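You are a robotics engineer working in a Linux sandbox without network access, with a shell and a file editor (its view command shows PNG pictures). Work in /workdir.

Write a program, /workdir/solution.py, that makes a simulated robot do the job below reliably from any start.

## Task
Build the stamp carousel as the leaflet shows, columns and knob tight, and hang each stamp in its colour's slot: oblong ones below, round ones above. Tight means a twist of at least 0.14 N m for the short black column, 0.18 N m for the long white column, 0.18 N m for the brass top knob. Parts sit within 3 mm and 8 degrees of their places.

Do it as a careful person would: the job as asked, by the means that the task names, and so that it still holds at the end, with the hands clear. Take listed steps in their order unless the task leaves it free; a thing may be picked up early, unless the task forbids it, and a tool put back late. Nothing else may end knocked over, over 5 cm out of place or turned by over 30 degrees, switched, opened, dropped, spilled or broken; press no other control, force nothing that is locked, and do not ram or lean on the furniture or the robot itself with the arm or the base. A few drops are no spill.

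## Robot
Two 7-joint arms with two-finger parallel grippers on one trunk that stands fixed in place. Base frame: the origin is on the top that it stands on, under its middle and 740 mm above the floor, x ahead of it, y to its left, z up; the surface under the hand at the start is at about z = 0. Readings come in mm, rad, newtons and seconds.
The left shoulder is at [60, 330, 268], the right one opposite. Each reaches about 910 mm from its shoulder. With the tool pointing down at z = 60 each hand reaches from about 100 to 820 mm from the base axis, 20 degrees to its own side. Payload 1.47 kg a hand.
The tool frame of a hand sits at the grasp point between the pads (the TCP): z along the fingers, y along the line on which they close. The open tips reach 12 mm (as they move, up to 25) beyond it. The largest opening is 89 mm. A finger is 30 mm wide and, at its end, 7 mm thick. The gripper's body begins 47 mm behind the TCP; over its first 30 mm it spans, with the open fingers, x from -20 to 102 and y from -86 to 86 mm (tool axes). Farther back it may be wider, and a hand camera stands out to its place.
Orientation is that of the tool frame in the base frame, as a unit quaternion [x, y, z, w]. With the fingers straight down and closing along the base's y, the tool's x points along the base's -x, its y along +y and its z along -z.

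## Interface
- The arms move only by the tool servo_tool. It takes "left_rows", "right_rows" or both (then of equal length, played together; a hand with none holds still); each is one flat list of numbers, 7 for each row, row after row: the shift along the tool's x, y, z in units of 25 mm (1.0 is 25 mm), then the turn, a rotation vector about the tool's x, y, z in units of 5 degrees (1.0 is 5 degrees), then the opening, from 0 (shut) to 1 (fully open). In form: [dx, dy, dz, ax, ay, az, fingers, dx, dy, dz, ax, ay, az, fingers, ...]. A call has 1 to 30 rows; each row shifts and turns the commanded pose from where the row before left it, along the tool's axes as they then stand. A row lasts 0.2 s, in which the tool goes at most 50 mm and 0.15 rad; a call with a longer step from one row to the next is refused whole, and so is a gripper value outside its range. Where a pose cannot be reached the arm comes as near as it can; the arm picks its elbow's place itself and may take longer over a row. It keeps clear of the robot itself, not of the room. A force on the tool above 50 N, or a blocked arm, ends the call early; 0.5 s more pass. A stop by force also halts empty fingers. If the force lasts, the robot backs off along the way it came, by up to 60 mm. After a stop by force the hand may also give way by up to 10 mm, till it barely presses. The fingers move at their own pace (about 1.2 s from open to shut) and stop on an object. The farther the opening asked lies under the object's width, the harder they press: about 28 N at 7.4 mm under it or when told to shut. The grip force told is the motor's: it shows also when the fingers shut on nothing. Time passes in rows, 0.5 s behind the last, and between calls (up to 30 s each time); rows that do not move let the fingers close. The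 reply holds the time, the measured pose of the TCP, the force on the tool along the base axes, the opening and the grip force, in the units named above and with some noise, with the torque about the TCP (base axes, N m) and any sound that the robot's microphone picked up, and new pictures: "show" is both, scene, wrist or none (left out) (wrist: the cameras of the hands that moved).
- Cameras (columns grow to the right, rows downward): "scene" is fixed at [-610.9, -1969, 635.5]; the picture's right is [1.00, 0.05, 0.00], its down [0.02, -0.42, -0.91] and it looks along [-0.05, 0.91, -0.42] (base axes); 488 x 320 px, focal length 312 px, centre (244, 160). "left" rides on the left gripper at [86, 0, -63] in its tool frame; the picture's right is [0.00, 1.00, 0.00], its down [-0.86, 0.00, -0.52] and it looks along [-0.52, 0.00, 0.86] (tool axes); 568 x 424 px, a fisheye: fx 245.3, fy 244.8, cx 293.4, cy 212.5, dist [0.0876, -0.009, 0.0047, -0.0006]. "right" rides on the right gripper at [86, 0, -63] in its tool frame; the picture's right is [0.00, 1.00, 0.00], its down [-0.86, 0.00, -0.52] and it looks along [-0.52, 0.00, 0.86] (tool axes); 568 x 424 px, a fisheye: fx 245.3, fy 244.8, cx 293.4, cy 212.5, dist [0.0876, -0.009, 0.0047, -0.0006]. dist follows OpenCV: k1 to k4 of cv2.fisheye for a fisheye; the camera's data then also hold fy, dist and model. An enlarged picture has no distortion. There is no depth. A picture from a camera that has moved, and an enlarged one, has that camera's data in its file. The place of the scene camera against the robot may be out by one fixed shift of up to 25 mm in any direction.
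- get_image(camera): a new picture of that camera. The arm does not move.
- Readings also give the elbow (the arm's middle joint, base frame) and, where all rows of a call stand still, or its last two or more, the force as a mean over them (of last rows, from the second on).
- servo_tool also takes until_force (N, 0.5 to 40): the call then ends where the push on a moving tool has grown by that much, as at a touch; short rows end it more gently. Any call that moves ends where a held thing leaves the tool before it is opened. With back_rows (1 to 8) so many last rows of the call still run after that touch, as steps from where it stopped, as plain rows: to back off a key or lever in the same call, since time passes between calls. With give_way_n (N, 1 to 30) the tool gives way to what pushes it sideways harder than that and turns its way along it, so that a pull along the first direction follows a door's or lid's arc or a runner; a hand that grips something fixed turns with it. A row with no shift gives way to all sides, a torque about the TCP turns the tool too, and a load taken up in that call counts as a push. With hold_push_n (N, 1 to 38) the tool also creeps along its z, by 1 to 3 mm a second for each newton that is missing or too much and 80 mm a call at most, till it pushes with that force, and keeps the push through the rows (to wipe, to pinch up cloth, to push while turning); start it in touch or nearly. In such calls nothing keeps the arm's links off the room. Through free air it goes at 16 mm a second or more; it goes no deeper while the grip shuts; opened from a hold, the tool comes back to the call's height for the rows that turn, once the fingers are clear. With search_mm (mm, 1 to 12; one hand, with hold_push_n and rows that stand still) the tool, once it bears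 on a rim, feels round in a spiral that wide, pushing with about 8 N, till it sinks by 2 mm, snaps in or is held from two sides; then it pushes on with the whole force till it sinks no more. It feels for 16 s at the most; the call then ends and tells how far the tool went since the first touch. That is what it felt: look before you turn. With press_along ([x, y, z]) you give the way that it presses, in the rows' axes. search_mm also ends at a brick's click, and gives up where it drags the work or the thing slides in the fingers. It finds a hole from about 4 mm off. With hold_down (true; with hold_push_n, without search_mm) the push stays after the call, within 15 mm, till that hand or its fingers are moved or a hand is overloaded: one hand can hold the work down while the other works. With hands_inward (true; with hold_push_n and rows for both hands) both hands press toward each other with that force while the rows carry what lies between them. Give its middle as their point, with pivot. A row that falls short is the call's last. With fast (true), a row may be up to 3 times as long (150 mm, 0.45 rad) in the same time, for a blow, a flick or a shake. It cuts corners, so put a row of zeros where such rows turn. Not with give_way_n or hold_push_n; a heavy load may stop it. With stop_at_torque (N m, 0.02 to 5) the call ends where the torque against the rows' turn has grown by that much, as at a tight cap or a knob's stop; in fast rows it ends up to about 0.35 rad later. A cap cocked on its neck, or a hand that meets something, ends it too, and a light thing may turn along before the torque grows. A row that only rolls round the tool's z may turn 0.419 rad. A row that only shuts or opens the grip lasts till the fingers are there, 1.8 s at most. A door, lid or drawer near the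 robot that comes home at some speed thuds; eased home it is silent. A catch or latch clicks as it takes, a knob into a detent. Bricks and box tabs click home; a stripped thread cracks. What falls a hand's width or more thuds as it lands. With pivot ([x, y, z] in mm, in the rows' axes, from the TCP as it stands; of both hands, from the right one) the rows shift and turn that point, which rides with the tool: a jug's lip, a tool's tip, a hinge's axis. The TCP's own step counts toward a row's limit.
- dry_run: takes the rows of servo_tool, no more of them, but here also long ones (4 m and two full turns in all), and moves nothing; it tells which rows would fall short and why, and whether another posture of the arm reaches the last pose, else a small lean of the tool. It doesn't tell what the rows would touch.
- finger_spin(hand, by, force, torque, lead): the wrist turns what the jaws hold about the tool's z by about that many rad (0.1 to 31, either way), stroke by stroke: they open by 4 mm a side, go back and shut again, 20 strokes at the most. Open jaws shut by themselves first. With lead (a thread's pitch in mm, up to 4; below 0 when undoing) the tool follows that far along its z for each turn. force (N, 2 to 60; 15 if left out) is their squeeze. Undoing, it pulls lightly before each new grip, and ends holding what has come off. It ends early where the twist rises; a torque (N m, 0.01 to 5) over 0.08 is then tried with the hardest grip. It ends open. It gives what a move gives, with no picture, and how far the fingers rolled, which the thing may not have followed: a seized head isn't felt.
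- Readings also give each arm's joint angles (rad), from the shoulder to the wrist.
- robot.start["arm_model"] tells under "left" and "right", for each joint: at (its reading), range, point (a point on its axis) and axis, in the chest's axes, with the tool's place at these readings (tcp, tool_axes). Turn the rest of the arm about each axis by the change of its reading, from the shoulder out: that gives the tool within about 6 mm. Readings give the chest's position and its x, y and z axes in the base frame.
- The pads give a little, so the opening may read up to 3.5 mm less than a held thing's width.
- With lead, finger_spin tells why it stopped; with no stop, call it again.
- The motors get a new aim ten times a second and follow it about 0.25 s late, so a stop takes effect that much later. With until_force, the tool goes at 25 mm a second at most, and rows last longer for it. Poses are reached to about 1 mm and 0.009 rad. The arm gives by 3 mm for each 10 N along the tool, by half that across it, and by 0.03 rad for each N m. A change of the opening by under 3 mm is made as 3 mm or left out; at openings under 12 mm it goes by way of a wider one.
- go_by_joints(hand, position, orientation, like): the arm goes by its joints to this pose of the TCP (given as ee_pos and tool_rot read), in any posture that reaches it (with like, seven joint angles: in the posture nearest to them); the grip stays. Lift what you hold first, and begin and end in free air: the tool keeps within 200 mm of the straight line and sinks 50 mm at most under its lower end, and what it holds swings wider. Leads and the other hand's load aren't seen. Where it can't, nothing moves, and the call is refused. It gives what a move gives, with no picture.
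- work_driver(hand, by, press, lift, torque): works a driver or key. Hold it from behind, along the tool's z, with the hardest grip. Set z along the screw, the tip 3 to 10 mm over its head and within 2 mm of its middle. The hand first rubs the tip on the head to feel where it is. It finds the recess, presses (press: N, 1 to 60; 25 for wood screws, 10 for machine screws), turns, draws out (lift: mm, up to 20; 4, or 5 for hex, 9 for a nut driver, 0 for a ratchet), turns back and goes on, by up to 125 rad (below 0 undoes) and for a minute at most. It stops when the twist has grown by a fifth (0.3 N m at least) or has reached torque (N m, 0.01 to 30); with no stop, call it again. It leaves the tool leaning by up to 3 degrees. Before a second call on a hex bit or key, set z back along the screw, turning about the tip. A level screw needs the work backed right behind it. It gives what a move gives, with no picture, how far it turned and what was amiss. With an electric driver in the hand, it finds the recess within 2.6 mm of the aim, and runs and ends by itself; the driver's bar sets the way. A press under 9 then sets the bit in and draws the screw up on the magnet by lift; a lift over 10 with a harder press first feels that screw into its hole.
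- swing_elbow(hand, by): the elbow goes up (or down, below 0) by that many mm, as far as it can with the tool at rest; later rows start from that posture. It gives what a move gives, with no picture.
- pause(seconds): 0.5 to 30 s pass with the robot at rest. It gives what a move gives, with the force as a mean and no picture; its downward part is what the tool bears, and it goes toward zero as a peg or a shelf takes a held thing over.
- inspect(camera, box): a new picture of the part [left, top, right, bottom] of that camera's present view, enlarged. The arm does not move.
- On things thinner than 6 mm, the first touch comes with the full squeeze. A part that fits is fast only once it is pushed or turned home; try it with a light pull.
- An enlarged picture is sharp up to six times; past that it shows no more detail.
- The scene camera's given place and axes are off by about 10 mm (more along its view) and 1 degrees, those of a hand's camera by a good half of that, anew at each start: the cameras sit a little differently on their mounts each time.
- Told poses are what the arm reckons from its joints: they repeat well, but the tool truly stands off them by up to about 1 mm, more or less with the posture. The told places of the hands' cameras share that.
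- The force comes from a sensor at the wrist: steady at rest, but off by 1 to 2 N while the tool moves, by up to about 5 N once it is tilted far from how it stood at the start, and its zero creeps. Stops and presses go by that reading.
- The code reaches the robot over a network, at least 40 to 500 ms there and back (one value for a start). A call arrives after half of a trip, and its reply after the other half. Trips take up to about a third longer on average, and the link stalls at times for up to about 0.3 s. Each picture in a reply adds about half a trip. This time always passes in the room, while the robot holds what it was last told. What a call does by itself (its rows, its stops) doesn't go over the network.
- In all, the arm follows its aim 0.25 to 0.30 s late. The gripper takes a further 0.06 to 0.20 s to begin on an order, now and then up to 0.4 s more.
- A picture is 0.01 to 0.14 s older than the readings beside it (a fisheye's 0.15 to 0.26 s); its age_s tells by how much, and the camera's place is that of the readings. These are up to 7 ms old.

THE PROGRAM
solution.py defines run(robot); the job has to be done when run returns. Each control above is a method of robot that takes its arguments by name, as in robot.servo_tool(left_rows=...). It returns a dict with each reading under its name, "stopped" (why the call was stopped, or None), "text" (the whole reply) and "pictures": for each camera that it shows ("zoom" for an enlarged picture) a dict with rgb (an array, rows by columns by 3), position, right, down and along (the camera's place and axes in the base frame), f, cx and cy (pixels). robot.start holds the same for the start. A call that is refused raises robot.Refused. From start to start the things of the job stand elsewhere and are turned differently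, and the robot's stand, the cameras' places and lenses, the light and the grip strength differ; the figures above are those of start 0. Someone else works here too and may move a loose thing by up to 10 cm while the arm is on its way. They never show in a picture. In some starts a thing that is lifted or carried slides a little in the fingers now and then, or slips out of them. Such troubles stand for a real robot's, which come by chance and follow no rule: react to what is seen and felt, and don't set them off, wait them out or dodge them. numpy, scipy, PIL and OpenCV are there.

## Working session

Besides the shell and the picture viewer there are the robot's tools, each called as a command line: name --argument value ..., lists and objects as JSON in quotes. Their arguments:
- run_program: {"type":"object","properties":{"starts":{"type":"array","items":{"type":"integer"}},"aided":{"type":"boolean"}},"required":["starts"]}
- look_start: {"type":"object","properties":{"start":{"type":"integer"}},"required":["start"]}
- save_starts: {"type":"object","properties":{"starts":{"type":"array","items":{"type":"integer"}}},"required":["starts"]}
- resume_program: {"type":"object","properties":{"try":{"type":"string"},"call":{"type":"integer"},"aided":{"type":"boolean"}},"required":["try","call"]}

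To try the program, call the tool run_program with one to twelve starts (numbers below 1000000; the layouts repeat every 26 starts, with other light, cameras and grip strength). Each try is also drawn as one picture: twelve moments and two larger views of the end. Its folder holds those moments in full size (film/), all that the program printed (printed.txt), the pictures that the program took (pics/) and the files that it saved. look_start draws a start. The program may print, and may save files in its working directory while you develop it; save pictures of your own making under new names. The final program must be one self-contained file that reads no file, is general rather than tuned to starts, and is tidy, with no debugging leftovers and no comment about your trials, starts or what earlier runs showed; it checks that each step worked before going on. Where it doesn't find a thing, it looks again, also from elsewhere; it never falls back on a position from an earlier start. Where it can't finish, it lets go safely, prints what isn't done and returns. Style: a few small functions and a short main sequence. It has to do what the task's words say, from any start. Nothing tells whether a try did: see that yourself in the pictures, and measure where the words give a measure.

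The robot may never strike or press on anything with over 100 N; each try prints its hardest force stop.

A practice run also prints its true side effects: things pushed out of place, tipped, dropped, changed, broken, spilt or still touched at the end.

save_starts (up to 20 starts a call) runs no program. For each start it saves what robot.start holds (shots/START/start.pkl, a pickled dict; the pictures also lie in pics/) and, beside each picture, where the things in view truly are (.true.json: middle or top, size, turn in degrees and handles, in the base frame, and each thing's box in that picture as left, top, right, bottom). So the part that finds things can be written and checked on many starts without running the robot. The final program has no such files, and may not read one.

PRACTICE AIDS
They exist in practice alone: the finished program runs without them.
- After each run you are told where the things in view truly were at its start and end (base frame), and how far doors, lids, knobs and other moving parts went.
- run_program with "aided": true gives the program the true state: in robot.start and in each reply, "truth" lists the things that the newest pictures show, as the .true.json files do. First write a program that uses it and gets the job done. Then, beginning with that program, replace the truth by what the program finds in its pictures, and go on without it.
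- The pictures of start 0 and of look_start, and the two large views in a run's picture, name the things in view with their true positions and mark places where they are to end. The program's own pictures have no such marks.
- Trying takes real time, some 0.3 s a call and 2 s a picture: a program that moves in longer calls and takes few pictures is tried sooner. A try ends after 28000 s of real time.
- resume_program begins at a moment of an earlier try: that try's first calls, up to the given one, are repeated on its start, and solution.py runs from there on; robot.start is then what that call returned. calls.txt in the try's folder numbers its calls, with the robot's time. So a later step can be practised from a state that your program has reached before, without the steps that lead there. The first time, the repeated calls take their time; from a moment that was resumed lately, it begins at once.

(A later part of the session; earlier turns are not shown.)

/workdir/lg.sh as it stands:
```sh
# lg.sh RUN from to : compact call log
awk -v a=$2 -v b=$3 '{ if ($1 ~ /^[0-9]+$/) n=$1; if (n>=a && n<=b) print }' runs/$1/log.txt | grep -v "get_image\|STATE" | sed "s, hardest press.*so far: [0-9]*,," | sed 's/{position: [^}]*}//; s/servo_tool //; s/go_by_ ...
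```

run_program --starts '[225,227,228,229,230,232,208,209,212,222,226,231]' --aided false

```text
start 225: the program ran to its end; ended at 1497 s after 677 calls; force stops 0; side effects: none; picture: runs/051_start225/film.png
truly, at the start (base frame, mm): large slotted disc middle [298.0, 436.0, 8.0], turned -111.0 degrees; red oblong stamp middle [262.0, -185.0, 33.0], turned -17.0 degrees; orange oblong stamp middle [454.0, -70.0, 33.0], turned 0.0 degrees; yellow oblong stamp middle [180.0, 175.0, 33.0], turned -164.0 degrees; green oblong stamp middle [141.0, -26.0, 33.0], turned 58.0 degrees; teal oblong stamp middle [296.0, 241.0, 33.0], turned 37.0 degrees; blue oblong stamp middle [410.0, -13.0, 33.0], turned -11.0 degrees; purple oblong stamp middle [350.0, -132.0, 33.0], turned 168.0 degrees; black oblong stamp middle [225.0, -388.0, 33.0], turned -72.0 degrees; small slotted disc middle [613.0, 552.0, 8.0], turned -80.0 degrees; red round stamp middle [432.0, -377.0, 33.0], turned -30.0 degrees; white round stamp middle [439.0, 156.0, 33.0], turned 8.0 degrees; green round stamp middle [200.0, -70.0, 33.0], turned -55.0 degrees; yellow round stamp middle [387.0, -80.0, 33.0], turned 158.0 degrees; blue round stamp middle [383.0, -276.0, 33.0], turned -103.0 degrees; black round stamp middle [175.0, -245.0, 33.0], turned 136.0 degrees
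truly, at the end (base frame, mm): large slotted disc middle [319.0, 112.0, 94.0], turned -90.0 degrees; red oblong stamp middle [319.0, 38.0, 79.0], turned 0.0 degrees; orange oblong stamp middle [371.0, 59.0, 79.0], turned 45.0 degrees; yellow oblong stamp middle [393.0, 112.0, 79.0], turned 90.0 degrees; green oblong stamp middle [371.0, 164.0, 79.0], turned 134.0 degrees; teal oblong stamp middle [319.0, 186.0, 79.0], turned 180.0 degrees; blue oblong stamp middle [266.0, 164.0, 79.0], turned -135.0 degrees; purple oblong stamp middle [244.0, 113.0, 79.0], turned -90.0 degrees; black oblong stamp middle [266.0, 59.0, 79.0], turned -46.0 degrees; small slotted disc middle [318.0, 111.0, 184.0], turned -92.0 degrees; red round stamp middle [316.0, 62.0, 169.0], turned -115.0 degrees; white round stamp middle [359.0, 86.0, 169.0], turned -84.0 degrees; green round stamp middle [361.0, 134.0, 169.0], turned -89.0 degrees; yellow round stamp middle [319.0, 160.0, 169.0], turned -138.0 degrees; blue round stamp middle [276.0, 137.0, 169.0], turned 49.0 degrees; black round stamp middle [274.0, 88.0, 169.0], turned -82.0 degrees
truly, parts that move: first tall cupboard door turns from 0 (shut) to 90 (open) degrees: 0 at the start, 0 to 0 on the way, 0 at the end
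[674] The carousel is built and all stamps hang in their slots.

start 227: the program ran to its end; ended at 1571 s after 724 calls; force stops 0; side effects: none; picture: runs/051_start227/film.png
truly, at the start (base frame, mm): large slotted disc middle [320.0, 341.0, 8.0], turned -88.0 degrees; red oblong stamp middle [400.0, -101.0, 33.0], turned -117.0 degrees; orange oblong stamp middle [449.0, -215.0, 33.0], turned -160.0 degrees; yellow oblong stamp middle [259.0, -413.0, 33.0], turned -95.0 degrees; green oblong stamp middle [170.0, 2.0, 33.0], turned 25.0 degrees; teal oblong stamp middle [229.0, -203.0, 33.0], turned -117.0 degrees; blue oblong stamp middle [438.0, 148.0, 33.0], turned 174.0 degrees; purple oblong stamp middle [302.0, -136.0, 33.0], turned -70.0 degrees; black oblong stamp middle [348.0, -62.0, 33.0], turned 87.0 degrees; small slotted disc middle [590.0, 414.0, 8.0], turned -8.0 degrees; red round stamp middle [520.0, -265.0, 33.0], turned 124.0 degrees; white round stamp middle [405.0, -446.0, 33.0], turned 8.0 degrees; green round stamp middle [195.0, -263.0, 33.0], turned 150.0 degrees; yellow round stamp middle [210.0, -84.0, 33.0], turned -140.0 degrees; blue round stamp middle [267.0, -261.0, 33.0], turned 68.0 degrees; black round stamp middle [156.0, -146.0, 33.0], turned 90.0 degrees
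truly, at the end (base frame, mm): large slotted disc middle [318.0, 62.0, 94.0], turned -92.0 degrees; red oblong stamp middle [315.0, -12.0, 79.0], turned -3.0 degrees; orange oblong stamp middle [368.0, 7.0, 79.0], turned 42.0 degrees; yellow oblong stamp middle [392.0, 60.0, 79.0], turned 86.0 degrees; green oblong stamp middle [373.0, 113.0, 79.0], turned 131.0 degrees; teal oblong stamp middle [322.0, 136.0, 79.0], turned 177.0 degrees; blue oblong stamp middle [267.0, 118.0, 79.0], turned -137.0 degrees; purple oblong stamp middle [245.0, 66.0, 79.0], turned 88.0 degrees; black oblong stamp middle [264.0, 12.0, 79.0], turned -48.0 degrees; small slotted disc middle [318.0, 62.0, 184.0], turned -95.0 degrees; red round stamp middle [313.0, 13.0, 169.0], turned 21.0 degrees; white round stamp middle [358.0, 34.0, 169.0], turned 7.0 degrees; green round stamp middle [362.0, 84.0, 169.0], turned 118.0 degrees; yellow round stamp middle [322.0, 111.0, 169.0], turned -112.0 degrees; blue round stamp middle [277.0, 90.0, 169.0], turned -62.0 degrees; black round stamp middle [273.0, 42.0, 169.0], turned -105.0 degrees
[160] Trying again: the large disc is not where it was.
[368] Trying again: the teal oblong stamp slipped out of the fingers.
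[724] The carousel is built and all stamps hang in their slots.

start 228: the program ran to its end; ended at 1628 s after 756 calls; force stops 0; side effects: none; picture: runs/051_start228/film.png
truly, at the start (base frame, mm): large slotted disc middle [279.0, 484.0, 8.0], turned 25.0 degrees; red oblong stamp middle [428.0, -344.0, 33.0], turned 88.0 degrees; orange oblong stamp middle [259.0, -155.0, 33.0], turned 167.0 degrees; yellow oblong stamp middle [188.0, -376.0, 33.0], turned -25.0 degrees; green oblong stamp middle [285.0, -354.0, 33.0], turned 121.0 degrees; teal oblong stamp middle [428.0, 266.0, 33.0], turned 172.0 degrees; blue oblong stamp middle [262.0, -21.0, 33.0], turned -16.0 degrees; purple oblong stamp middle [488.0, 45.0, 33.0], turned -80.0 degrees; black oblong stamp middle [486.0, -110.0, 33.0], turned -88.0 degrees; small slotted disc middle [566.0, 468.0, 8.0], turned 139.0 degrees; red round stamp middle [361.0, -90.0, 33.0], turned 76.0 degrees; white round stamp middle [374.0, -163.0, 33.0], turned 152.0 degrees; green round stamp middle [397.0, -244.0, 33.0], turned 168.0 degrees; yellow round stamp middle [117.0, -58.0, 33.0], turned -106.0 degrees; blue round stamp middle [330.0, -26.0, 33.0], turned -39.0 degrees; black round stamp middle [319.0, -258.0, 33.0], turned 38.0 degrees
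truly, at the end (base frame, mm): large slotted disc middle [317.0, 111.0, 94.0], turned -90.0 degrees; red oblong stamp middle [318.0, 37.0, 79.0], turned 0.0 degrees; orange oblong stamp middle [369.0, 59.0, 79.0], turned 45.0 degrees; yellow oblong stamp middle [392.0, 111.0, 79.0], turned 89.0 degrees; green oblong stamp middle [370.0, 163.0, 79.0], turned 136.0 degrees; teal oblong stamp middle [316.0, 185.0, 79.0], turned -179.0 degrees; blue oblong stamp middle [265.0, 163.0, 79.0], turned -135.0 degrees; purple oblong stamp middle [243.0, 111.0, 79.0], turned -89.0 degrees; black oblong stamp middle [265.0, 59.0, 79.0], turned -45.0 degrees; small slotted disc middle [317.0, 112.0, 184.0], turned -91.0 degrees; red round stamp middle [316.0, 63.0, 169.0], turned -53.0 degrees; white round stamp middle [359.0, 86.0, 169.0], turned 107.0 degrees; green round stamp middle [360.0, 136.0, 169.0], turned -163.0 degrees; yellow round stamp middle [319.0, 161.0, 169.0], turned -83.0 degrees; blue round stamp middle [276.0, 138.0, 169.0], turned 78.0 degrees; black round stamp middle [274.0, 89.0, 169.0], turned -127.0 degrees
[504] Trying again: stopped (right hand): the arm was blocked; the commanded pose is now the measured one.
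[513] Trying again: the brass knob is not where it was.
[756] The carousel is built and all stamps hang in their slots.

start 229: the program ran to its end; ended at 1492 s after 705 calls; force stops 0; side effects: none; picture: runs/051_start229/film.png
truly, at the start (base frame, mm): large slotted disc middle [253.0, 398.0, 8.0], turned -80.0 degrees; red oblong stamp middle [170.0, -176.0, 33.0], turned -68.0 degrees; orange oblong stamp middle [86.0, -160.0, 33.0], turned 31.0 degrees; yellow oblong stamp middle [324.0, -4.0, 33.0], turned 47.0 degrees; green oblong stamp middle [5.0, -229.0, 33.0], turned 46.0 degrees; teal oblong stamp middle [130.0, 66.0, 33.0], turned 141.0 degrees; blue oblong stamp middle [396.0, 187.0, 33.0], turned 125.0 degrees; purple oblong stamp middle [258.0, -243.0, 33.0], turned 24.0 degrees; black oblong stamp middle [519.0, -134.0, 33.0], turned -48.0 degrees; small slotted disc middle [541.0, 619.0, 8.0], turned 27.0 degrees; red round stamp middle [450.0, -23.0, 33.0], turned 70.0 degrees; white round stamp middle [394.0, 37.0, 33.0], turned -103.0 degrees; green round stamp middle [402.0, -180.0, 33.0], turned 148.0 degrees; yellow round stamp middle [377.0, -88.0, 33.0], turned -124.0 degrees; blue round stamp middle [243.0, 5.0, 33.0], turned -21.0 degrees; black round stamp middle [70.0, 49.0, 33.0], turned 92.0 degrees
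truly, at the end (base frame, mm): large slotted disc middle [268.0, 162.0, 94.0], turned -89.0 degrees; red oblong stamp middle [269.0, 87.0, 79.0], turned 0.0 degrees; orange oblong stamp middle [322.0, 111.0, 79.0], turned 45.0 degrees; yellow oblong stamp middle [342.0, 163.0, 79.0], turned 91.0 degrees; green oblong stamp middle [321.0, 215.0, 79.0], turned 134.0 degrees; teal oblong stamp middle [268.0, 236.0, 79.0], turned 180.0 degrees; blue oblong stamp middle [216.0, 214.0, 79.0], turned -134.0 degrees; purple oblong stamp middle [194.0, 160.0, 79.0], turned -91.0 degrees; black oblong stamp middle [216.0, 109.0, 79.0], turned -45.0 degrees; small slotted disc middle [267.0, 161.0, 184.0], turned -91.0 degrees; red round stamp middle [267.0, 112.0, 169.0], turned -152.0 degrees; white round stamp middle [310.0, 136.0, 169.0], turned -78.0 degrees; green round stamp middle [310.0, 184.0, 169.0], turned 167.0 degrees; yellow round stamp middle [269.0, 211.0, 169.0], turned -57.0 degrees; blue round stamp middle [225.0, 186.0, 169.0], turned -172.0 degrees; black round stamp middle [224.0, 138.0, 169.0], turned -77.0 degrees
truly, parts that move: first tall cupboard door turns from 0 (shut) to 90 (open) degrees: 0 at the start, 0 to 0 on the way, 0 at the end
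[235] Trying again: the red oblong stamp does not seem to sit right.
[704] The carousel is built and all stamps hang in their slots.

start 230: the program ran to its end; ended at 1438 s after 688 calls; force stops 0; side effects: none; picture: runs/051_start230/film.png
truly, at the start (base frame, mm): large slotted disc middle [241.0, 359.0, 8.0], turned -99.0 degrees; red oblong stamp middle [307.0, -228.0, 33.0], turned -78.0 degrees; orange oblong stamp middle [233.0, 193.0, 33.0], turned -24.0 degrees; yellow oblong stamp middle [224.0, -415.0, 33.0], turned 139.0 degrees; green oblong stamp middle [408.0, -192.0, 33.0], turned 175.0 degrees; teal oblong stamp middle [418.0, 32.0, 33.0], turned 18.0 degrees; blue oblong stamp middle [106.0, 8.0, 33.0], turned -17.0 degrees; purple oblong stamp middle [230.0, -353.0, 33.0], turned -3.0 degrees; black oblong stamp middle [295.0, -99.0, 33.0], turned -103.0 degrees; small slotted disc middle [512.0, 453.0, 8.0], turned -106.0 degrees; red round stamp middle [121.0, -67.0, 33.0], turned 116.0 degrees; white round stamp middle [37.0, -78.0, 33.0], turned 77.0 degrees; green round stamp middle [103.0, -230.0, 33.0], turned -80.0 degrees; yellow round stamp middle [242.0, -278.0, 33.0], turned -20.0 degrees; blue round stamp middle [296.0, -367.0, 33.0], turned -116.0 degrees; black round stamp middle [300.0, -299.0, 33.0], turned 13.0 degrees
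truly, at the end (base frame, mm): large slotted disc middle [266.0, 65.0, 94.0], turned -91.0 degrees; red oblong stamp middle [266.0, -9.0, 79.0], turned 0.0 degrees; orange oblong stamp middle [318.0, 12.0, 79.0], turned 44.0 degrees; yellow oblong stamp middle [341.0, 63.0, 79.0], turned 89.0 degrees; green oblong stamp middle [320.0, 116.0, 79.0], turned 133.0 degrees; teal oblong stamp middle [268.0, 140.0, 79.0], turned 179.0 degrees; blue oblong stamp middle [215.0, 119.0, 79.0], turned -136.0 degrees; purple oblong stamp middle [192.0, 66.0, 79.0], turned -92.0 degrees; black oblong stamp middle [213.0, 14.0, 79.0], turned -45.0 degrees; small slotted disc middle [265.0, 64.0, 184.0], turned -87.0 degrees; red round stamp middle [268.0, 15.0, 169.0], turned -47.0 degrees; white round stamp middle [309.0, 43.0, 169.0], turned -16.0 degrees; green round stamp middle [306.0, 92.0, 169.0], turned -114.0 degrees; yellow round stamp middle [262.0, 114.0, 169.0], turned 161.0 degrees; blue round stamp middle [221.0, 88.0, 169.0], turned 62.0 degrees; black round stamp middle [225.0, 36.0, 169.0], turned -170.0 degrees
truly, parts that move: first tall cupboard door turns from 0 (shut) to 90 (open) degrees: 0 at the start, 0 to 0 on the way, 0 at the end
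[147] Trying again: the large disc is not where it was.
[688] The carousel is built and all stamps hang in their slots.

start 232: the program ran to its end; ended at 1636 s after 721 calls; force stops 0; side effects: none; picture: runs/051_start232/film.png
truly, at the start (base frame, mm): large slotted disc middle [151.0, 166.0, 8.0], turned -7.0 degrees; red oblong stamp middle [396.0, -261.0, 33.0], turned 160.0 degrees; orange oblong stamp middle [460.0, 75.0, 33.0], turned -42.0 degrees; yellow oblong stamp middle [492.0, -170.0, 33.0], turned 145.0 degrees; green oblong stamp middle [487.0, -328.0, 33.0], turned 7.0 degrees; teal oblong stamp middle [405.0, 36.0, 33.0], turned 109.0 degrees; purple oblong stamp middle [441.0, -522.0, 33.0], turned 163.0 degrees; black oblong stamp middle [280.0, -375.0, 33.0], turned 4.0 degrees; small slotted disc middle [452.0, 322.0, 8.0], turned -127.0 degrees; red round stamp middle [315.0, -221.0, 33.0], turned 120.0 degrees; white round stamp middle [103.0, -499.0, 33.0], turned -118.0 degrees; green round stamp middle [349.0, -415.0, 33.0], turned 57.0 degrees; yellow round stamp middle [196.0, -626.0, 33.0], turned 28.0 degrees; blue round stamp middle [240.0, -492.0, 33.0], turned 142.0 degrees; black round stamp middle [310.0, -486.0, 33.0], turned 173.0 degrees; short black column middle [431.0, 163.0, 13.0], turned -85.0 degrees
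truly, at the end (base frame, mm): large slotted disc middle [318.0, -88.0, 94.0], turned -90.0 degrees; red oblong stamp middle [319.0, -162.0, 79.0], turned 0.0 degrees; orange oblong stamp middle [372.0, -140.0, 79.0], turned 45.0 degrees; yellow oblong stamp middle [393.0, -88.0, 79.0], turned 90.0 degrees; blue oblong stamp middle [266.0, -36.0, 79.0], turned -135.0 degrees; purple oblong stamp middle [244.0, -89.0, 79.0], turned -90.0 degrees; black oblong stamp middle [266.0, -141.0, 79.0], turned -47.0 degrees; small slotted disc middle [318.0, -88.0, 184.0], turned -94.0 degrees; red round stamp middle [315.0, -137.0, 169.0], turned 96.0 degrees; white round stamp middle [359.0, -116.0, 169.0], turned 75.0 degrees; green round stamp middle [362.0, -67.0, 169.0], turned 115.0 degrees; blue round stamp middle [277.0, -60.0, 169.0], turned -13.0 degrees; black round stamp middle [274.0, -109.0, 169.0], turned 67.0 degrees; long white column middle [318.0, -88.0, 151.0], turned 104.0 degrees; brass top knob middle [318.0, -88.0, 207.0], turned -167.0 degrees; first tall cupboard door middle [309.0, -857.0, 292.0], turned to 0.0 degrees (shut 0.0, open 90.0)
truly, parts that move: first tall cupboard door turns from 0 (shut) to 90 (open) degrees: 0 at the start, 0 to 0 on the way, 0 at the end
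[172] Trying again: stopped (left hand): the arm was blocked (forearm on something outside); the commanded pose is now the measured one.
[174] Trying again: stopped (left hand): the arm was blocked (forearm on something outside); the commanded pose is now the measured one.
[176] Trying again: stopped (left hand): the arm was blocked (forearm on something outside); the commanded pose is now the measured one.
[178] Trying again: stopped (left hand): the arm was blocked (forearm on something outside); the commanded pose is now the measured one.
[180] Trying again: stopped (left hand): the arm was blocked (forearm on something outside); the commanded pose is now the measured one.
[182] Trying again: stopped (left hand): the arm was blocked (forearm on something outside); the commanded pose is now the measured one.
[183] Trying again: stopped (left hand): the arm was blocked (forearm on something outside); the commanded pose is now the measured one.
[184] Trying again: stopped (left hand): the arm was blocked (forearm on something outside); the commanded pose is now the measured one.
[185] Trying again: stopped (left hand): the arm was blocked (forearm on something outside); the commanded pose is now the measured one.
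[186] Trying again: stopped (left hand): the arm was blocked (forearm on something outside); the commanded pose is now the measured one.
[187] Trying again: stopped (left hand): the arm was blocked (forearm on something outside); the commanded pose is now the measured one.
[188] Trying again: stopped (left hand): the arm was blocked (forearm on something outside); the commanded pose is now the measured one.
[189] Trying again: stopped (left hand): the arm was blocked (forearm on something outside); the commanded pose is now the measured one.
[721] The carousel is built and all stamps hang in their slots.

start 208: the program ran to its end; ended at 1709 s after 747 calls; force stops 0; side effects: none; picture: runs/051_start208/film.png
truly, at the start (base frame, mm): large slotted disc middle [194.0, 517.0, 8.0], turned -128.0 degrees; orange oblong stamp middle [349.0, -295.0, 33.0], turned -59.0 degrees; yellow oblong stamp middle [367.0, -161.0, 33.0], turned 12.0 degrees; green oblong stamp middle [427.0, 137.0, 33.0], turned 111.0 degrees; teal oblong stamp middle [129.0, -18.0, 33.0], turned 89.0 degrees; blue oblong stamp middle [422.0, -30.0, 33.0], turned 171.0 degrees; purple oblong stamp middle [484.0, 156.0, 33.0], turned 71.0 degrees; black oblong stamp middle [360.0, -6.0, 33.0], turned 145.0 degrees; small slotted disc middle [515.0, 570.0, 8.0], turned -177.0 degrees; red round stamp middle [418.0, 49.0, 33.0], turned 71.0 degrees; white round stamp middle [451.0, -136.0, 33.0], turned 93.0 degrees; green round stamp middle [254.0, -218.0, 33.0], turned 131.0 degrees; blue round stamp middle [139.0, 100.0, 33.0], turned 73.0 degrees; black round stamp middle [238.0, -161.0, 33.0], turned -39.0 degrees; short black column middle [479.0, 285.0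, 13.0], turned 100.0 degrees; long white column middle [398.0, 315.0, 13.0], turned -74.0 degrees
truly, at the end (base frame, mm): large slotted disc middle [318.0, 162.0, 94.0], turned -90.0 degrees; red oblong stamp middle [318.0, 88.0, 79.0], turned -1.0 degrees; orange oblong stamp middle [371.0, 109.0, 79.0], turned 43.0 degrees; yellow oblong stamp middle [393.0, 161.0, 79.0], turned 89.0 degrees; green oblong stamp middle [371.0, 214.0, 79.0], turned 135.0 degrees; teal oblong stamp middle [318.0, 236.0, 79.0], turned -179.0 degrees; blue oblong stamp middle [266.0, 215.0, 79.0], turned -134.0 degrees; purple oblong stamp middle [244.0, 163.0, 79.0], turned -89.0 degrees; black oblong stamp middle [267.0, 109.0, 79.0], turned -45.0 degrees; small slotted disc middle [318.0, 162.0, 184.0], turned -92.0 degrees; red round stamp middle [317.0, 112.0, 169.0], turned 17.0 degrees; white round stamp middle [360.0, 137.0, 169.0], turned -143.0 degrees; green round stamp middle [361.0, 184.0, 169.0], turned -128.0 degrees; yellow round stamp middle [319.0, 211.0, 169.0], turned 3.0 degrees; blue round stamp middle [276.0, 188.0, 169.0], turned -54.0 degrees; black round stamp middle [274.0, 139.0, 169.0], turned 96.0 degrees
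[136] Trying again: the large disc is not where it was.
[183] Trying again: the long white column slipped out of the fingers.
[565] Trying again: the white round stamp slipped out of the fingers.
[747] The carousel is built and all stamps hang in their slots.

start 209: the program ran to its end; ended at 1775 s after 723 calls; force stops 0; side effects: none; picture: runs/051_start209/film.png
truly, at the start (base frame, mm): large slotted disc middle [295.0, 473.0, 8.0], turned -118.0 degrees; red oblong stamp middle [123.0, -36.0, 33.0], turned -24.0 degrees; orange oblong stamp middle [442.0, 75.0, 33.0], turned 100.0 degrees; yellow oblong stamp middle [260.0, -85.0, 33.0], turned -120.0 degrees; green oblong stamp middle [491.0, -315.0, 33.0], turned 133.0 degrees; teal oblong stamp middle [370.0, -65.0, 33.0], turned -118.0 degrees; blue oblong stamp middle [447.0, -44.0, 33.0], turned 38.0 degrees; purple oblong stamp middle [143.0, -253.0, 33.0], turned -85.0 degrees; black oblong stamp middle [280.0, -206.0, 33.0], turned 23.0 degrees; small slotted disc middle [613.0, 575.0, 8.0], turned -93.0 degrees; red round stamp middle [310.0, -11.0, 33.0], turned 13.0 degrees; white round stamp middle [464.0, 11.0, 33.0], turned 73.0 degrees; green round stamp middle [149.0, -193.0, 33.0], turned -128.0 degrees; yellow round stamp middle [341.0, -339.0, 33.0], turned 155.0 degrees; blue round stamp middle [208.0, 232.0, 33.0], turned -107.0 degrees; black round stamp middle [260.0, -360.0, 33.0], turned 3.0 degrees
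truly, at the end (base frame, mm): large slotted disc middle [318.0, 112.0, 94.0], turned -90.0 degrees; red oblong stamp middle [319.0, 38.0, 79.0], turned -1.0 degrees; orange oblong stamp middle [371.0, 60.0, 79.0], turned 45.0 degrees; yellow oblong stamp middle [392.0, 112.0, 79.0], turned 91.0 degrees; green oblong stamp middle [371.0, 165.0, 79.0], turned 134.0 degrees; teal oblong stamp middle [318.0, 186.0, 79.0], turned -180.0 degrees; blue oblong stamp middle [266.0, 165.0, 79.0], turned -135.0 degrees; purple oblong stamp middle [244.0, 112.0, 79.0], turned -88.0 degrees; black oblong stamp middle [266.0, 59.0, 79.0], turned -45.0 degrees; small slotted disc middle [317.0, 112.0, 184.0], turned -89.0 degrees; red round stamp middle [319.0, 63.0, 169.0], turned -129.0 degrees; white round stamp middle [360.0, 87.0, 169.0], turned 100.0 degrees; green round stamp middle [359.0, 138.0, 169.0], turned 41.0 degrees; yellow round stamp middle [316.0, 161.0, 169.0], turned -99.0 degrees; blue round stamp middle [274.0, 136.0, 169.0], turned -132.0 degrees; black round stamp middle [275.0, 85.0, 169.0], turned 178.0 degrees
[440] Trying again: the black oblong stamp slipped out of the fingers.
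[723] The carousel is built and all stamps hang in their slots.

start 212: the program ran to its end; ended at 1879 s after 918 calls; force stops 0; side effects: none; picture: runs/051_start212/film.png
truly, at the start (base frame, mm): large slotted disc middle [251.0, 469.0, 8.0], turned 33.0 degrees; red oblong stamp middle [336.0, -18.0, 33.0], turned 150.0 degrees; orange oblong stamp middle [124.0, 100.0, 33.0], turned -27.0 degrees; yellow oblong stamp middle [432.0, 184.0, 33.0], turned 121.0 degrees; green oblong stamp middle [166.0, -276.0, 33.0], turned 121.0 degrees; teal oblong stamp middle [403.0, -347.0, 33.0], turned -168.0 degrees; blue oblong stamp middle [263.0, 3.0, 33.0], turned -4.0 degrees; purple oblong stamp middle [249.0, -167.0, 33.0], turned 143.0 degrees; black oblong stamp middle [478.0, -219.0, 33.0], turned 23.0 degrees; small slotted disc middle [589.0, 523.0, 8.0], turned 108.0 degrees; red round stamp middle [398.0, -116.0, 33.0], turned -141.0 degrees; white round stamp middle [464.0, -59.0, 33.0], turned 96.0 degrees; green round stamp middle [53.0, -125.0, 33.0], turned -87.0 degrees; yellow round stamp middle [389.0, -182.0, 33.0], turned -129.0 degrees; blue round stamp middle [447.0, 68.0, 33.0], turned -79.0 degrees; black round stamp middle [312.0, -177.0, 33.0], turned 9.0 degrees
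truly, at the end (base frame, mm): large slotted disc middle [314.0, 110.0, 94.0], turned -89.0 degrees; red oblong stamp middle [316.0, 36.0, 79.0], turned 1.0 degrees; orange oblong stamp middle [367.0, 59.0, 79.0], turned 48.0 degrees; yellow oblong stamp middle [389.0, 112.0, 79.0], turned 91.0 degrees; green oblong stamp middle [365.0, 165.0, 79.0], turned 133.0 degrees; teal oblong stamp middle [312.0, 184.0, 79.0], turned -178.0 degrees; blue oblong stamp middle [260.0, 161.0, 79.0], turned -134.0 degrees; purple oblong stamp middle [239.0, 108.0, 79.0], turned -90.0 degrees; black oblong stamp middle [262.0, 57.0, 79.0], turned -44.0 degrees; small slotted disc middle [314.0, 110.0, 184.0], turned -84.0 degrees; red round stamp middle [398.0, -116.0, 33.0], turned -141.0 degrees; white round stamp middle [464.0, -59.0, 33.0], turned 96.0 degrees; green round stamp middle [53.0, -125.0, 33.0], turned -87.0 degrees; yellow round stamp middle [389.0, -182.0, 33.0], turned -129.0 degrees; blue round stamp middle [317.0, -114.0, 33.0], turned -104.0 degrees; black round stamp middle [312.0, -177.0, 33.0], turned 9.0 degrees
[510] Trying again: the brass knob slipped out of the fingers.
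[597] Trying again: the brass knob does not go into its place.
[630] Trying again: the brass knob does not go into its place.
[681] Trying again: the brass knob does not go into its place.
[713] Trying again: the brass knob is not where it was.
[741] Trying again: the brass knob does not go into its place.
[797] Trying again: the brass knob does not go into its place.
[821] Trying again: the brass knob has swung round in the fingers.
[825] Trying again: the brass knob has swung round in the fingers.
[837] Trying again: the brass knob is not where it was.
[865] Trying again: the brass knob does not go into its place.
[918] Not done: brass knob, red round stamp, white round stamp, green round stamp, yellow round stamp, blue round stamp, black round stamp

start 222: the program ran to its end; ended at 1512 s after 724 calls; force stops 0; side effects: none; picture: runs/051_start222/film.png
truly, at the start (base frame, mm): large slotted disc middle [224.0, 395.0, 8.0], turned 90.0 degrees; orange oblong stamp middle [386.0, -164.0, 33.0], turned -76.0 degrees; yellow oblong stamp middle [329.0, -126.0, 33.0], turned 0.0 degrees; green oblong stamp middle [320.0, 127.0, 33.0], turned 110.0 degrees; teal oblong stamp middle [95.0, -21.0, 33.0], turned -34.0 degrees; blue oblong stamp middle [224.0, -365.0, 33.0], turned -115.0 degrees; purple oblong stamp middle [469.0, -168.0, 33.0], turned -151.0 degrees; black oblong stamp middle [531.0, -321.0, 33.0], turned 76.0 degrees; small slotted disc middle [577.0, 378.0, 8.0], turned 146.0 degrees; red round stamp middle [439.0, -386.0, 33.0], turned -90.0 degrees; white round stamp middle [205.0, -293.0, 33.0], turned 47.0 degrees; green round stamp middle [310.0, -356.0, 33.0], turned 99.0 degrees; yellow round stamp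 middle [116.0, -104.0, 33.0], turned -124.0 degrees; blue round stamp middle [367.0, -379.0, 33.0], turned -11.0 degrees; black round stamp middle [291.0, -241.0, 33.0], turned -164.0 degrees; short black column middle [536.0, 236.0, 13.0], turned 152.0 degrees
truly, at the end (base frame, mm): large slotted disc middle [317.0, 12.0, 94.0], turned -90.0 degrees; red oblong stamp middle [318.0, -63.0, 79.0], turned -1.0 degrees; orange oblong stamp middle [369.0, -41.0, 79.0], turned 45.0 degrees; yellow oblong stamp middle [392.0, 12.0, 79.0], turned 89.0 degrees; green oblong stamp middle [370.0, 66.0, 79.0], turned 136.0 degrees; teal oblong stamp middle [316.0, 86.0, 79.0], turned 179.0 degrees; blue oblong stamp middle [264.0, 65.0, 79.0], turned -134.0 degrees; purple oblong stamp middle [243.0, 12.0, 79.0], turned -90.0 degrees; black oblong stamp middle [265.0, -40.0, 79.0], turned -44.0 degrees; small slotted disc middle [318.0, 12.0, 184.0], turned -92.0 degrees; red round stamp middle [317.0, -37.0, 169.0], turned -173.0 degrees; white round stamp middle [361.0, -13.0, 169.0], turned -14.0 degrees; green round stamp middle [361.0, 35.0, 169.0], turned 147.0 degrees; yellow round stamp middle [320.0, 62.0, 169.0], turned 60.0 degrees; blue round stamp middle [277.0, 39.0, 169.0], turned 160.0 degrees; black round stamp middle [275.0, -11.0, 169.0], turned -9.0 degrees
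[78] Trying again: the short black column has swung round in the fingers.
[82] Trying again: the short black column has swung round in the fingers.
[723] The carousel is built and all stamps hang in their slots.

start 226: the program ran to its end; ended at 1788 s after 846 calls; force stops 5, the hardest at 147 N; side effects: none; picture: runs/051_start226/film.png
truly, at the start (base frame, mm): large slotted disc middle [285.0, 471.0, 8.0], turned -97.0 degrees; red oblong stamp middle [242.0, 9.0, 33.0], turned -3.0 degrees; orange oblong stamp middle [295.0, 289.0, 33.0], turned 3.0 degrees; yellow oblong stamp middle [368.0, -212.0, 33.0], turned 36.0 degrees; green oblong stamp middle [360.0, -73.0, 33.0], turned -139.0 degrees; teal oblong stamp middle [280.0, -197.0, 33.0], turned 77.0 degrees; blue oblong stamp middle [461.0, 244.0, 33.0], turned -49.0 degrees; purple oblong stamp middle [434.0, 107.0, 33.0], turned 25.0 degrees; black oblong stamp middle [423.0, 46.0, 33.0], turned 6.0 degrees; small slotted disc middle [565.0, 512.0, 8.0], turned 95.0 degrees; red round stamp middle [197.0, -261.0, 33.0], turned 62.0 degrees; white round stamp middle [334.0, 22.0, 33.0], turned -28.0 degrees; green round stamp middle [156.0, -37.0, 33.0], turned -176.0 degrees; yellow round stamp middle [253.0, -299.0, 33.0], turned -116.0 degrees; blue round stamp middle [536.0, -221.0, 33.0], turned -45.0 degrees; black round stamp middle [481.0, 45.0, 33.0], turned 17.0 degrees
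truly, at the end (base frame, mm): large slotted disc middle [316.0, 157.0, 94.0], turned -90.0 degrees; red oblong stamp middle [315.0, 82.0, 79.0], turned 0.0 degrees; orange oblong stamp middle [368.0, 104.0, 79.0], turned 44.0 degrees; yellow oblong stamp middle [390.0, 156.0, 79.0], turned 90.0 degrees; green oblong stamp middle [369.0, 208.0, 79.0], turned 135.0 degrees; teal oblong stamp middle [317.0, 231.0, 79.0], turned 178.0 degrees; blue oblong stamp middle [263.0, 210.0, 79.0], turned -136.0 degrees; purple oblong stamp middle [241.0, 156.0, 79.0], turned -89.0 degrees; black oblong stamp middle [263.0, 104.0, 79.0], turned -45.0 degrees; small slotted disc middle [315.0, 157.0, 184.0], turned -86.0 degrees; red round stamp middle [319.0, 108.0, 169.0], turned -76.0 degrees; white round stamp middle [359.0, 135.0, 169.0], turned -73.0 degrees; green round stamp middle [356.0, 184.0, 169.0], turned 163.0 degrees; yellow round stamp middle [310.0, 206.0, 169.0], turned 65.0 degrees; blue round stamp middle [271.0, 178.0, 169.0], turned -57.0 degrees; black round stamp middle [274.0, 128.0, 169.0], turned -111.0 degrees
[63] Trying again: stopped (right hand): the force on the tool passed its limit at 147 N (the readings are from after the stop); the commanded pose is now the measured one.
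[64] Trying again: stopped (right hand): the force on the tool passed its limit at 50 N (the readings are from after the stop); the commanded pose is now the measured one.
[77] Trying again: the short black column slipped out of the fingers.
[292] Trying again: stopped (right hand): the held thing left the tool; the commanded pose is now the measured one.
[534] Trying again: the small disc slipped out of the fingers.
[636] Trying again: the red round stamp slipped out of the fingers.
[800] Trying again: stopped (right hand): the force on the tool passed its limit at 122 N (the readings are from after the stop); the commanded pose is now the measured one.
[801] Trying again: stopped (right hand): the force on the tool passed its limit at 72 N (the readings are from after the stop); the commanded pose is now the measured one.
[802] Trying again: stopped (right hand): the force on the tool passed its limit at 51 N (the readings are from after the stop); the commanded pose is now the measured one.
[844] The carousel is built and all stamps hang in their slots.

start 231: the program ran to its end; ended at 1508 s after 695 calls; force stops 1, the hardest at 69 N; side effects: none; picture: runs/051_start231/film.png
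truly, at the start (base frame, mm): large slotted disc middle [257.0, 396.0, 8.0], turned 42.0 degrees; red oblong stamp middle [465.0, -283.0, 33.0], turned 127.0 degrees; orange oblong stamp middle [485.0, 267.0, 33.0], turned -119.0 degrees; yellow oblong stamp middle [455.0, -28.0, 33.0], turned -86.0 degrees; green oblong stamp middle [215.0, -348.0, 33.0], turned -108.0 degrees; teal oblong stamp middle [144.0, 47.0, 33.0], turned -143.0 degrees; blue oblong stamp middle [259.0, -157.0, 33.0], turned -96.0 degrees; purple oblong stamp middle [332.0, -264.0, 33.0], turned 20.0 degrees; black oblong stamp middle [259.0, -262.0, 33.0], turned 45.0 degrees; small slotted disc middle [585.0, 441.0, 8.0], turned -139.0 degrees; red round stamp middle [328.0, -136.0, 33.0], turned -130.0 degrees; white round stamp middle [91.0, -207.0, 33.0], turned -142.0 degrees; green round stamp middle [542.0, -157.0, 33.0], turned 157.0 degrees; yellow round stamp middle [446.0, -136.0, 33.0], turned -134.0 degrees; blue round stamp middle [487.0, 122.0, 33.0], turned -13.0 degrees; black round stamp middle [161.0, -132.0, 33.0], turned -156.0 degrees
truly, at the end (base frame, mm): large slotted disc middle [318.0, 111.0, 94.0], turned -91.0 degrees; red oblong stamp middle [315.0, 38.0, 79.0], turned -3.0 degrees; orange oblong stamp middle [369.0, 57.0, 79.0], turned 44.0 degrees; yellow oblong stamp middle [392.0, 109.0, 79.0], turned 88.0 degrees; green oblong stamp middle [372.0, 162.0, 79.0], turned 135.0 degrees; teal oblong stamp middle [320.0, 186.0, 79.0], turned 180.0 degrees; blue oblong stamp middle [267.0, 165.0, 79.0], turned -138.0 degrees; purple oblong stamp middle [244.0, 114.0, 79.0], turned -92.0 degrees; black oblong stamp middle [264.0, 60.0, 79.0], turned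 -47.0 degrees; small slotted disc middle [317.0, 112.0, 184.0], turned -93.0 degrees; red round stamp middle [314.0, 63.0, 169.0], turned 99.0 degrees; white round stamp middle [359.0, 85.0, 169.0], turned 109.0 degrees; green round stamp middle [362.0, 133.0, 169.0], turned -61.0 degrees; yellow round stamp middle [319.0, 161.0, 169.0], turned -58.0 degrees; blue round stamp middle [275.0, 139.0, 169.0], turned -154.0 degrees; black round stamp middle [273.0, 91.0, 169.0], turned 142.0 degrees
[355] Trying again: stopped (right hand): the force on the tool passed its limit at 69 N (the readings are from after the stop); the commanded pose is now the measured one.
[694] The carousel is built and all stamps hang in their slots.
```

```bash
cd /workdir && W=230 sh lg.sh 051_start226 1 66 | grep -v "^# search" | tail -48; echo; W=230 sh lg.sh 051_start226 790 806
```

```text
1 1.3 go L  p[305.6,448.2,347.3] F[0.1,-0.3,0.5] w88.7 dq0.03 j[-0.48,-0.71,0.02,2.3,0.01,1.53,2.49]
4 16.7 go R  p[276.1,-193.7,355.9] F[0.1,0.1,-0.2] w88.7 dq0.02 j[0.55,-0.75,0.01,2.3,0.0,1.59,-0.01]
5 20.4 go R  p[175.3,-430.0,543.6] F[-0.4,0.3,-0.4] w88.7 dq1.51 j[-1.97,-1.0,-0.04,1.92,0.71,2.24,-1.79]
6 23.2 go R  p[198.4,-544.8,356.0] F[0.0,0.1,-0.1] w88.7 dq0.03 j[-0.97,-0.75,-0.02,2.3,-0.01,1.59,0.02]
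7 28.6 go L  p[140.4,618.9,300.0] F[0.1,0.1,-0.1] w88.7 dq0.06 j[-1.24,-0.62,-0.04,2.38,-0.03,1.38,-1.54]
10 31.8 go L  p[399.4,452.5,300.1] F[-0.3,0.3,-0.2] w88.7 dq0.02 j[-0.33,-0.4,-0.01,2.23,-0.0,1.31,-1.56]
13 35.0 go L  p[383.8,173.4,299.6] F[0.0,0.3,-0.1] w88.7 dq0.00 j[0.45,-0.4,0.0,2.23,0.0,1.32,-1.57]
16 40.6 go L  p[268.9,37.1,300.1] F[0.2,0.2,0.0] w88.7 dq0.03 j[0.92,-0.41,0.03,2.23,0.01,1.32,1.56]
19 43.6 go L  p[408.8,241.8,299.5] F[-0.2,0.1,-0.3] w88.7 dq0.03 j[0.22,-0.41,0.02,2.23,0.01,1.31,1.56]
22 47.5 go L  p[335.3,561.7,299.4] F[0.0,0.1,0.0] w88.7 dq0.01 j[-0.7,-0.4,-0.0,2.23,0.0,1.32,1.57]
25 54.9 go L  p[328.6,159.2,59.9] F[0.0,0.2,-0.1] w88.7 dq0.07 j[0.51,-0.16,0.06,2.78,0.01,0.52,-2.36]
28 58.9 go L  p[329.0,158.8,170.2] F[-0.4,0.1,0.0] w88.7 dq0.01 j[0.56,-0.45,0.01,2.65,0.0,0.94,-0.79]
31 62.8 go L  p[328.5,159.0,59.7] F[-0.2,0.5,-0.3] w88.7 dq0.03 j[0.53,-0.16,0.03,2.78,0.01,0.52,0.77]
34 66.8 go L  p[329.2,158.9,170.8] F[-0.2,0.2,-0.3] w88.7 dq0.04 j[0.52,-0.45,0.04,2.65,0.03,0.94,2.33]
37 72.2 go L  p[198.2,545.7,356.3] F[-0.1,0.5,-0.2] w88.7 dq0.03 j[-0.97,-0.75,-0.02,2.3,-0.01,1.59,0.02]
38 74.0 go R  p[117.9,-425.2,399.7] F[-0.1,0.1,0.2] w88.7 dq0.01 j[-0.96,-1.16,-0.02,2.3,-0.02,1.99,0.03]
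39 76.6 go R  p[266.7,-229.7,388.6] F[0.0,0.2,0.2] w88.7 dq0.01 j[0.46,-0.8,-0.0,2.22,-0.0,1.72,-1.56]
40 77.9 go R  p[384.2,-173.5,299.7] F[0.1,0.4,0.2] w88.7 dq0.02 j[0.47,-0.4,-0.02,2.22,-0.01,1.32,-1.57]
43 83.5 go R  p[269.3,-37.5,299.9] F[-0.2,0.4,0.1] w88.7 dq0.03 j[0.92,-0.4,0.03,2.23,0.01,1.32,1.56]
46 87.3 go R  p[408.7,-239.8,299.6] F[-0.1,0.3,0.2] w88.7 dq0.02 j[0.23,-0.41,0.02,2.23,0.0,1.31,1.57]
49 94.6 go R  p[328.6,158.7,60.3] F[0.0,0.3,0.2] w88.7 dq0.08 j[1.0,0.51,0.08,1.86,-0.06,0.78,-2.32]
52 98.6 go R  p[328.0,158.6,169.9] F[0.0,0.3,0.0] w88.7 dq0.03 j[1.04,0.34,0.03,1.77,-0.01,1.03,-0.77]
55 102.8 go R  p[328.7,158.4,59.6] F[0.1,0.3,0.4] w88.7 dq0.01 j[1.07,0.51,0.0,1.86,-0.0,0.78,0.79]
58 106.7 go R  p[328.7,159.0,170.2] F[0.0,0.3,0.3] w88.7 dq0.01 j[1.06,0.34,0.01,1.77,-0.0,1.03,2.36]
# leaflet [221. -17.   0.]
# == take short black column left at [144.  144.6  12.6] open 43 hold axis [-1.0, -0.0, 0.0] d -90
61 140.1 go R  p[184.2,-107.9,356.1] F[-0.1,0.4,0.1] w88.7 dq0.02 j[1.05,-0.76,0.01,2.3,0.0,1.59,2.34]
62 142.2 go R  p[144.9,-414.6,548.8] F[-0.5,0.9,0.2] w88.7 dq2.13 j[1.26,-0.97,0.23,2.18,-1.07,2.72,1.14]
63 144.5 go R  p[193.2,-418.5,415.4] F[-0.2,0.2,-0.5] w88.7 dq1.00 j[-0.0,-0.88,0.14,2.26,-0.47,2.06,0.49] stops so far:1, the hardest at 147 N stopped (right hand):the force on the tool passed its limit at 147 N (the readings are
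# !! Trying again:stopped (right hand):the force on the tool passed its limit at 147 N (the readings are from after the stop); the commanded pose is now the measured one.
# == back_off 
# == take short black column left at [144.  144.6  12.6] open 43 hold axis [-1.0, -0.0, 0.0] d -90
64 145.8 go R  p[183.8,-422.6,411.5] F[-0.6,1.2,0.0] w88.7 dq0.38 j[-0.12,-0.91,0.14,2.26,-0.41,2.04,0.41] stops so far:2, the hardest at 147 N stopped (right hand):the force on the tool passed its limit at 50 N (the readings are 
# !! Trying again:stopped (right hand):the force on the tool passed its limit at 50 N (the readings are from after the stop); the commanded pose is now the measured one.
# == back_off 
# == take short black column left at [144.  144.6  12.6] open 43 hold axis [-1.0, -0.0, 0.0] d -90
65 147.2 go R  p[158.9,-440.8,394.3] F[0.1,0.4,0.3] w88.7 dq0.01 j[-0.56,-0.98,0.06,2.28,-0.21,1.96,0.2] stops so far:2, the hardest at 147 N
66 148.5 go R  p[198.6,-547.3,356.0] F[0.2,0.4,0.0] w88.7 dq0.03 j[-0.97,-0.74,-0.02,2.29,-0.01,1.59,0.01] stops so far:2, the hardest at 147 N

790 1704.0 R {uf:6,n:1,d:[-0.6,-0.4,10.0],o:0} p[272.4,177.9,208.1] F[0.3,-0.2,0.9] w21.6 stops so far:2, the hardest at 147 N
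791 1705.4 R {uf:2.5,n:4,d:[0.0,0.0,6.0],o:0} p[272.8,178.8,206.6] F[0.4,-0.3,1.6] w21.6 stops so far:2, the hardest at 147 N TOUCH4
792 1706.7 R {n:1,o:31} p[272.8,178.8,206.5] F[0.4,0.0,1.1] w30.8 stops so far:2, the hardest at 147 N
# == check_seat blue round stamp
795 1709.0 R {n:2,d:[0.0,-0.0,-51.0],o:31} p[272.4,178.2,257.9] F[0.3,0.0,1.1] w30.8 stops so far:2, the hardest at 147 N
# fit find_on_carousel blue round stamp q0.68 d[-0.1  0.6 -0.2] w[0. 0. 0.] at[270.8 179.6 135.8]
# == take black round stamp left at [480.   46.1   0. ] open 40 hold axis [0.0, 0.0, -1.0] d -49
796 1719.4 go R  p[355.3,-215.8,496.6] F[0.5,0.0,0.8] w30.8 dq0.01 j[0.16,-0.56,0.01,1.83,0.24,1.69,0.58] stops so far:2, the hardest at 147 N
REFUSED go ['right'] {'position':[151.1, -256.1, 506.8]} [-0.82, -1.38, 0.01, 2.04, 0.48, 2.12, 0.08] it found no way there; nothing moved
REFUSED go ['right'] {'position':[237.9, -292.9, 531.7]} [-0.33, -0.97, 0.01, 1.94, 0.36, 1.9, 0.33] it found no way there; nothing moved
797 1720.8 go R  p[299.6,-271.8,521.7] F[0.6,0.0,0.9] w30.8 dq0.01 j[-0.08,-0.76,0.0,1.88,0.3,1.79,0.46] stops so far:2, the hardest at 147 N
798 1721.9 go R  p[237.4,-293.1,531.6] F[0.4,0.0,1.0] w30.8 dq0.01 j[-0.34,-0.97,0.0,1.94,0.36,1.9,0.32] stops so far:2, the hardest at 147 N
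799 1723.8 go R  p[151.0,-256.1,507.0] F[0.3,-0.1,0.9] w30.8 dq1.46 j[0.64,-1.24,0.15,2.09,-0.13,1.86,1.21] stops so far:2, the hardest at 147 N
800 1725.8 go R  p[259.6,-371.3,441.2] F[-2.2,3.6,0.2] w30.8 dq0.81 j[-0.19,-0.99,0.06,2.2,-0.07,1.72,0.59] stops so far:3, the hardest at 147 N stopped (right hand):the force on the tool passed its limit at 122 N (the readings ar
# !! Trying again:stopped (right hand):the force on the tool passed its limit at 122 N (the readings are from after the stop); the commanded pose is now the measured one.
# == back_off 
# == take black round stamp left at [480.   46.1   0. ] open 40 hold axis [0.0, 0.0, -1.0] d -49
801 1727.0 go R  p[246.0,-388.2,437.1] F[-0.3,-1.1,0.4] w30.8 dq0.24 j[-0.36,-1.01,0.15,2.22,-0.1,1.74,0.38] stops so far:4, the hardest at 147 N stopped (right hand):the force on the tool passed its limit at 72 N (the readings ar
# !! Trying again:stopped (right hand):the force on the tool passed its limit at 72 N (the readings are from after the stop); the commanded pose is now the measured one.
# == back_off 
# == take black round stamp left at [480.   46.1   0. ] open 40 hold axis [0.0, 0.0, -1.0] d -49
802 1728.3 go R  p[222.8,-399.1,433.5] F[0.3,0.1,1.2] w30.8 dq0.52 j[-0.48,-1.05,0.16,2.23,-0.09,1.79,0.3] stops so far:5, the hardest at 147 N stopped (right hand):the force on the tool passed its limit at 51 N (the readings are 
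# !! Trying again:stopped (right hand):the force on the tool passed its limit at 51 N (the readings are from after the stop); the commanded pose is now the measured one.
# == back_off 
# == take black round stamp left at [480.   46.1   0. ] open 40 hold axis [0.0, 0.0, -1.0] d -49
803 1729.5 go R  p[184.6,-438.3,412.3] F[0.2,-0.2,1.4] w30.8 dq0.03 j[-0.71,-1.04,0.07,2.26,-0.06,1.84,0.16] stops so far:5, the hardest at 147 N
804 1730.6 go R  p[199.1,-546.8,355.6] F[0.0,-0.2,1.1] w30.8 dq0.03 j[-0.96,-0.74,-0.02,2.3,-0.02,1.59,0.02] stops so far:5, the hardest at 147 N
805 1731.9 L {n:1,o:40} p[198.4,545.3,355.9] F[1.1,1.2,-0.2] w39.6 stops so far:5, the hardest at 147 N
806 1733.8 go L  p[417.4,402.6,313.1] F[0.6,0.9,-0.1] w39.6 dq0.01 j[-0.18,-0.39,-0.02,2.18,-0.01,1.35,-0.12] stops so far:5, the hardest at 147 N
```

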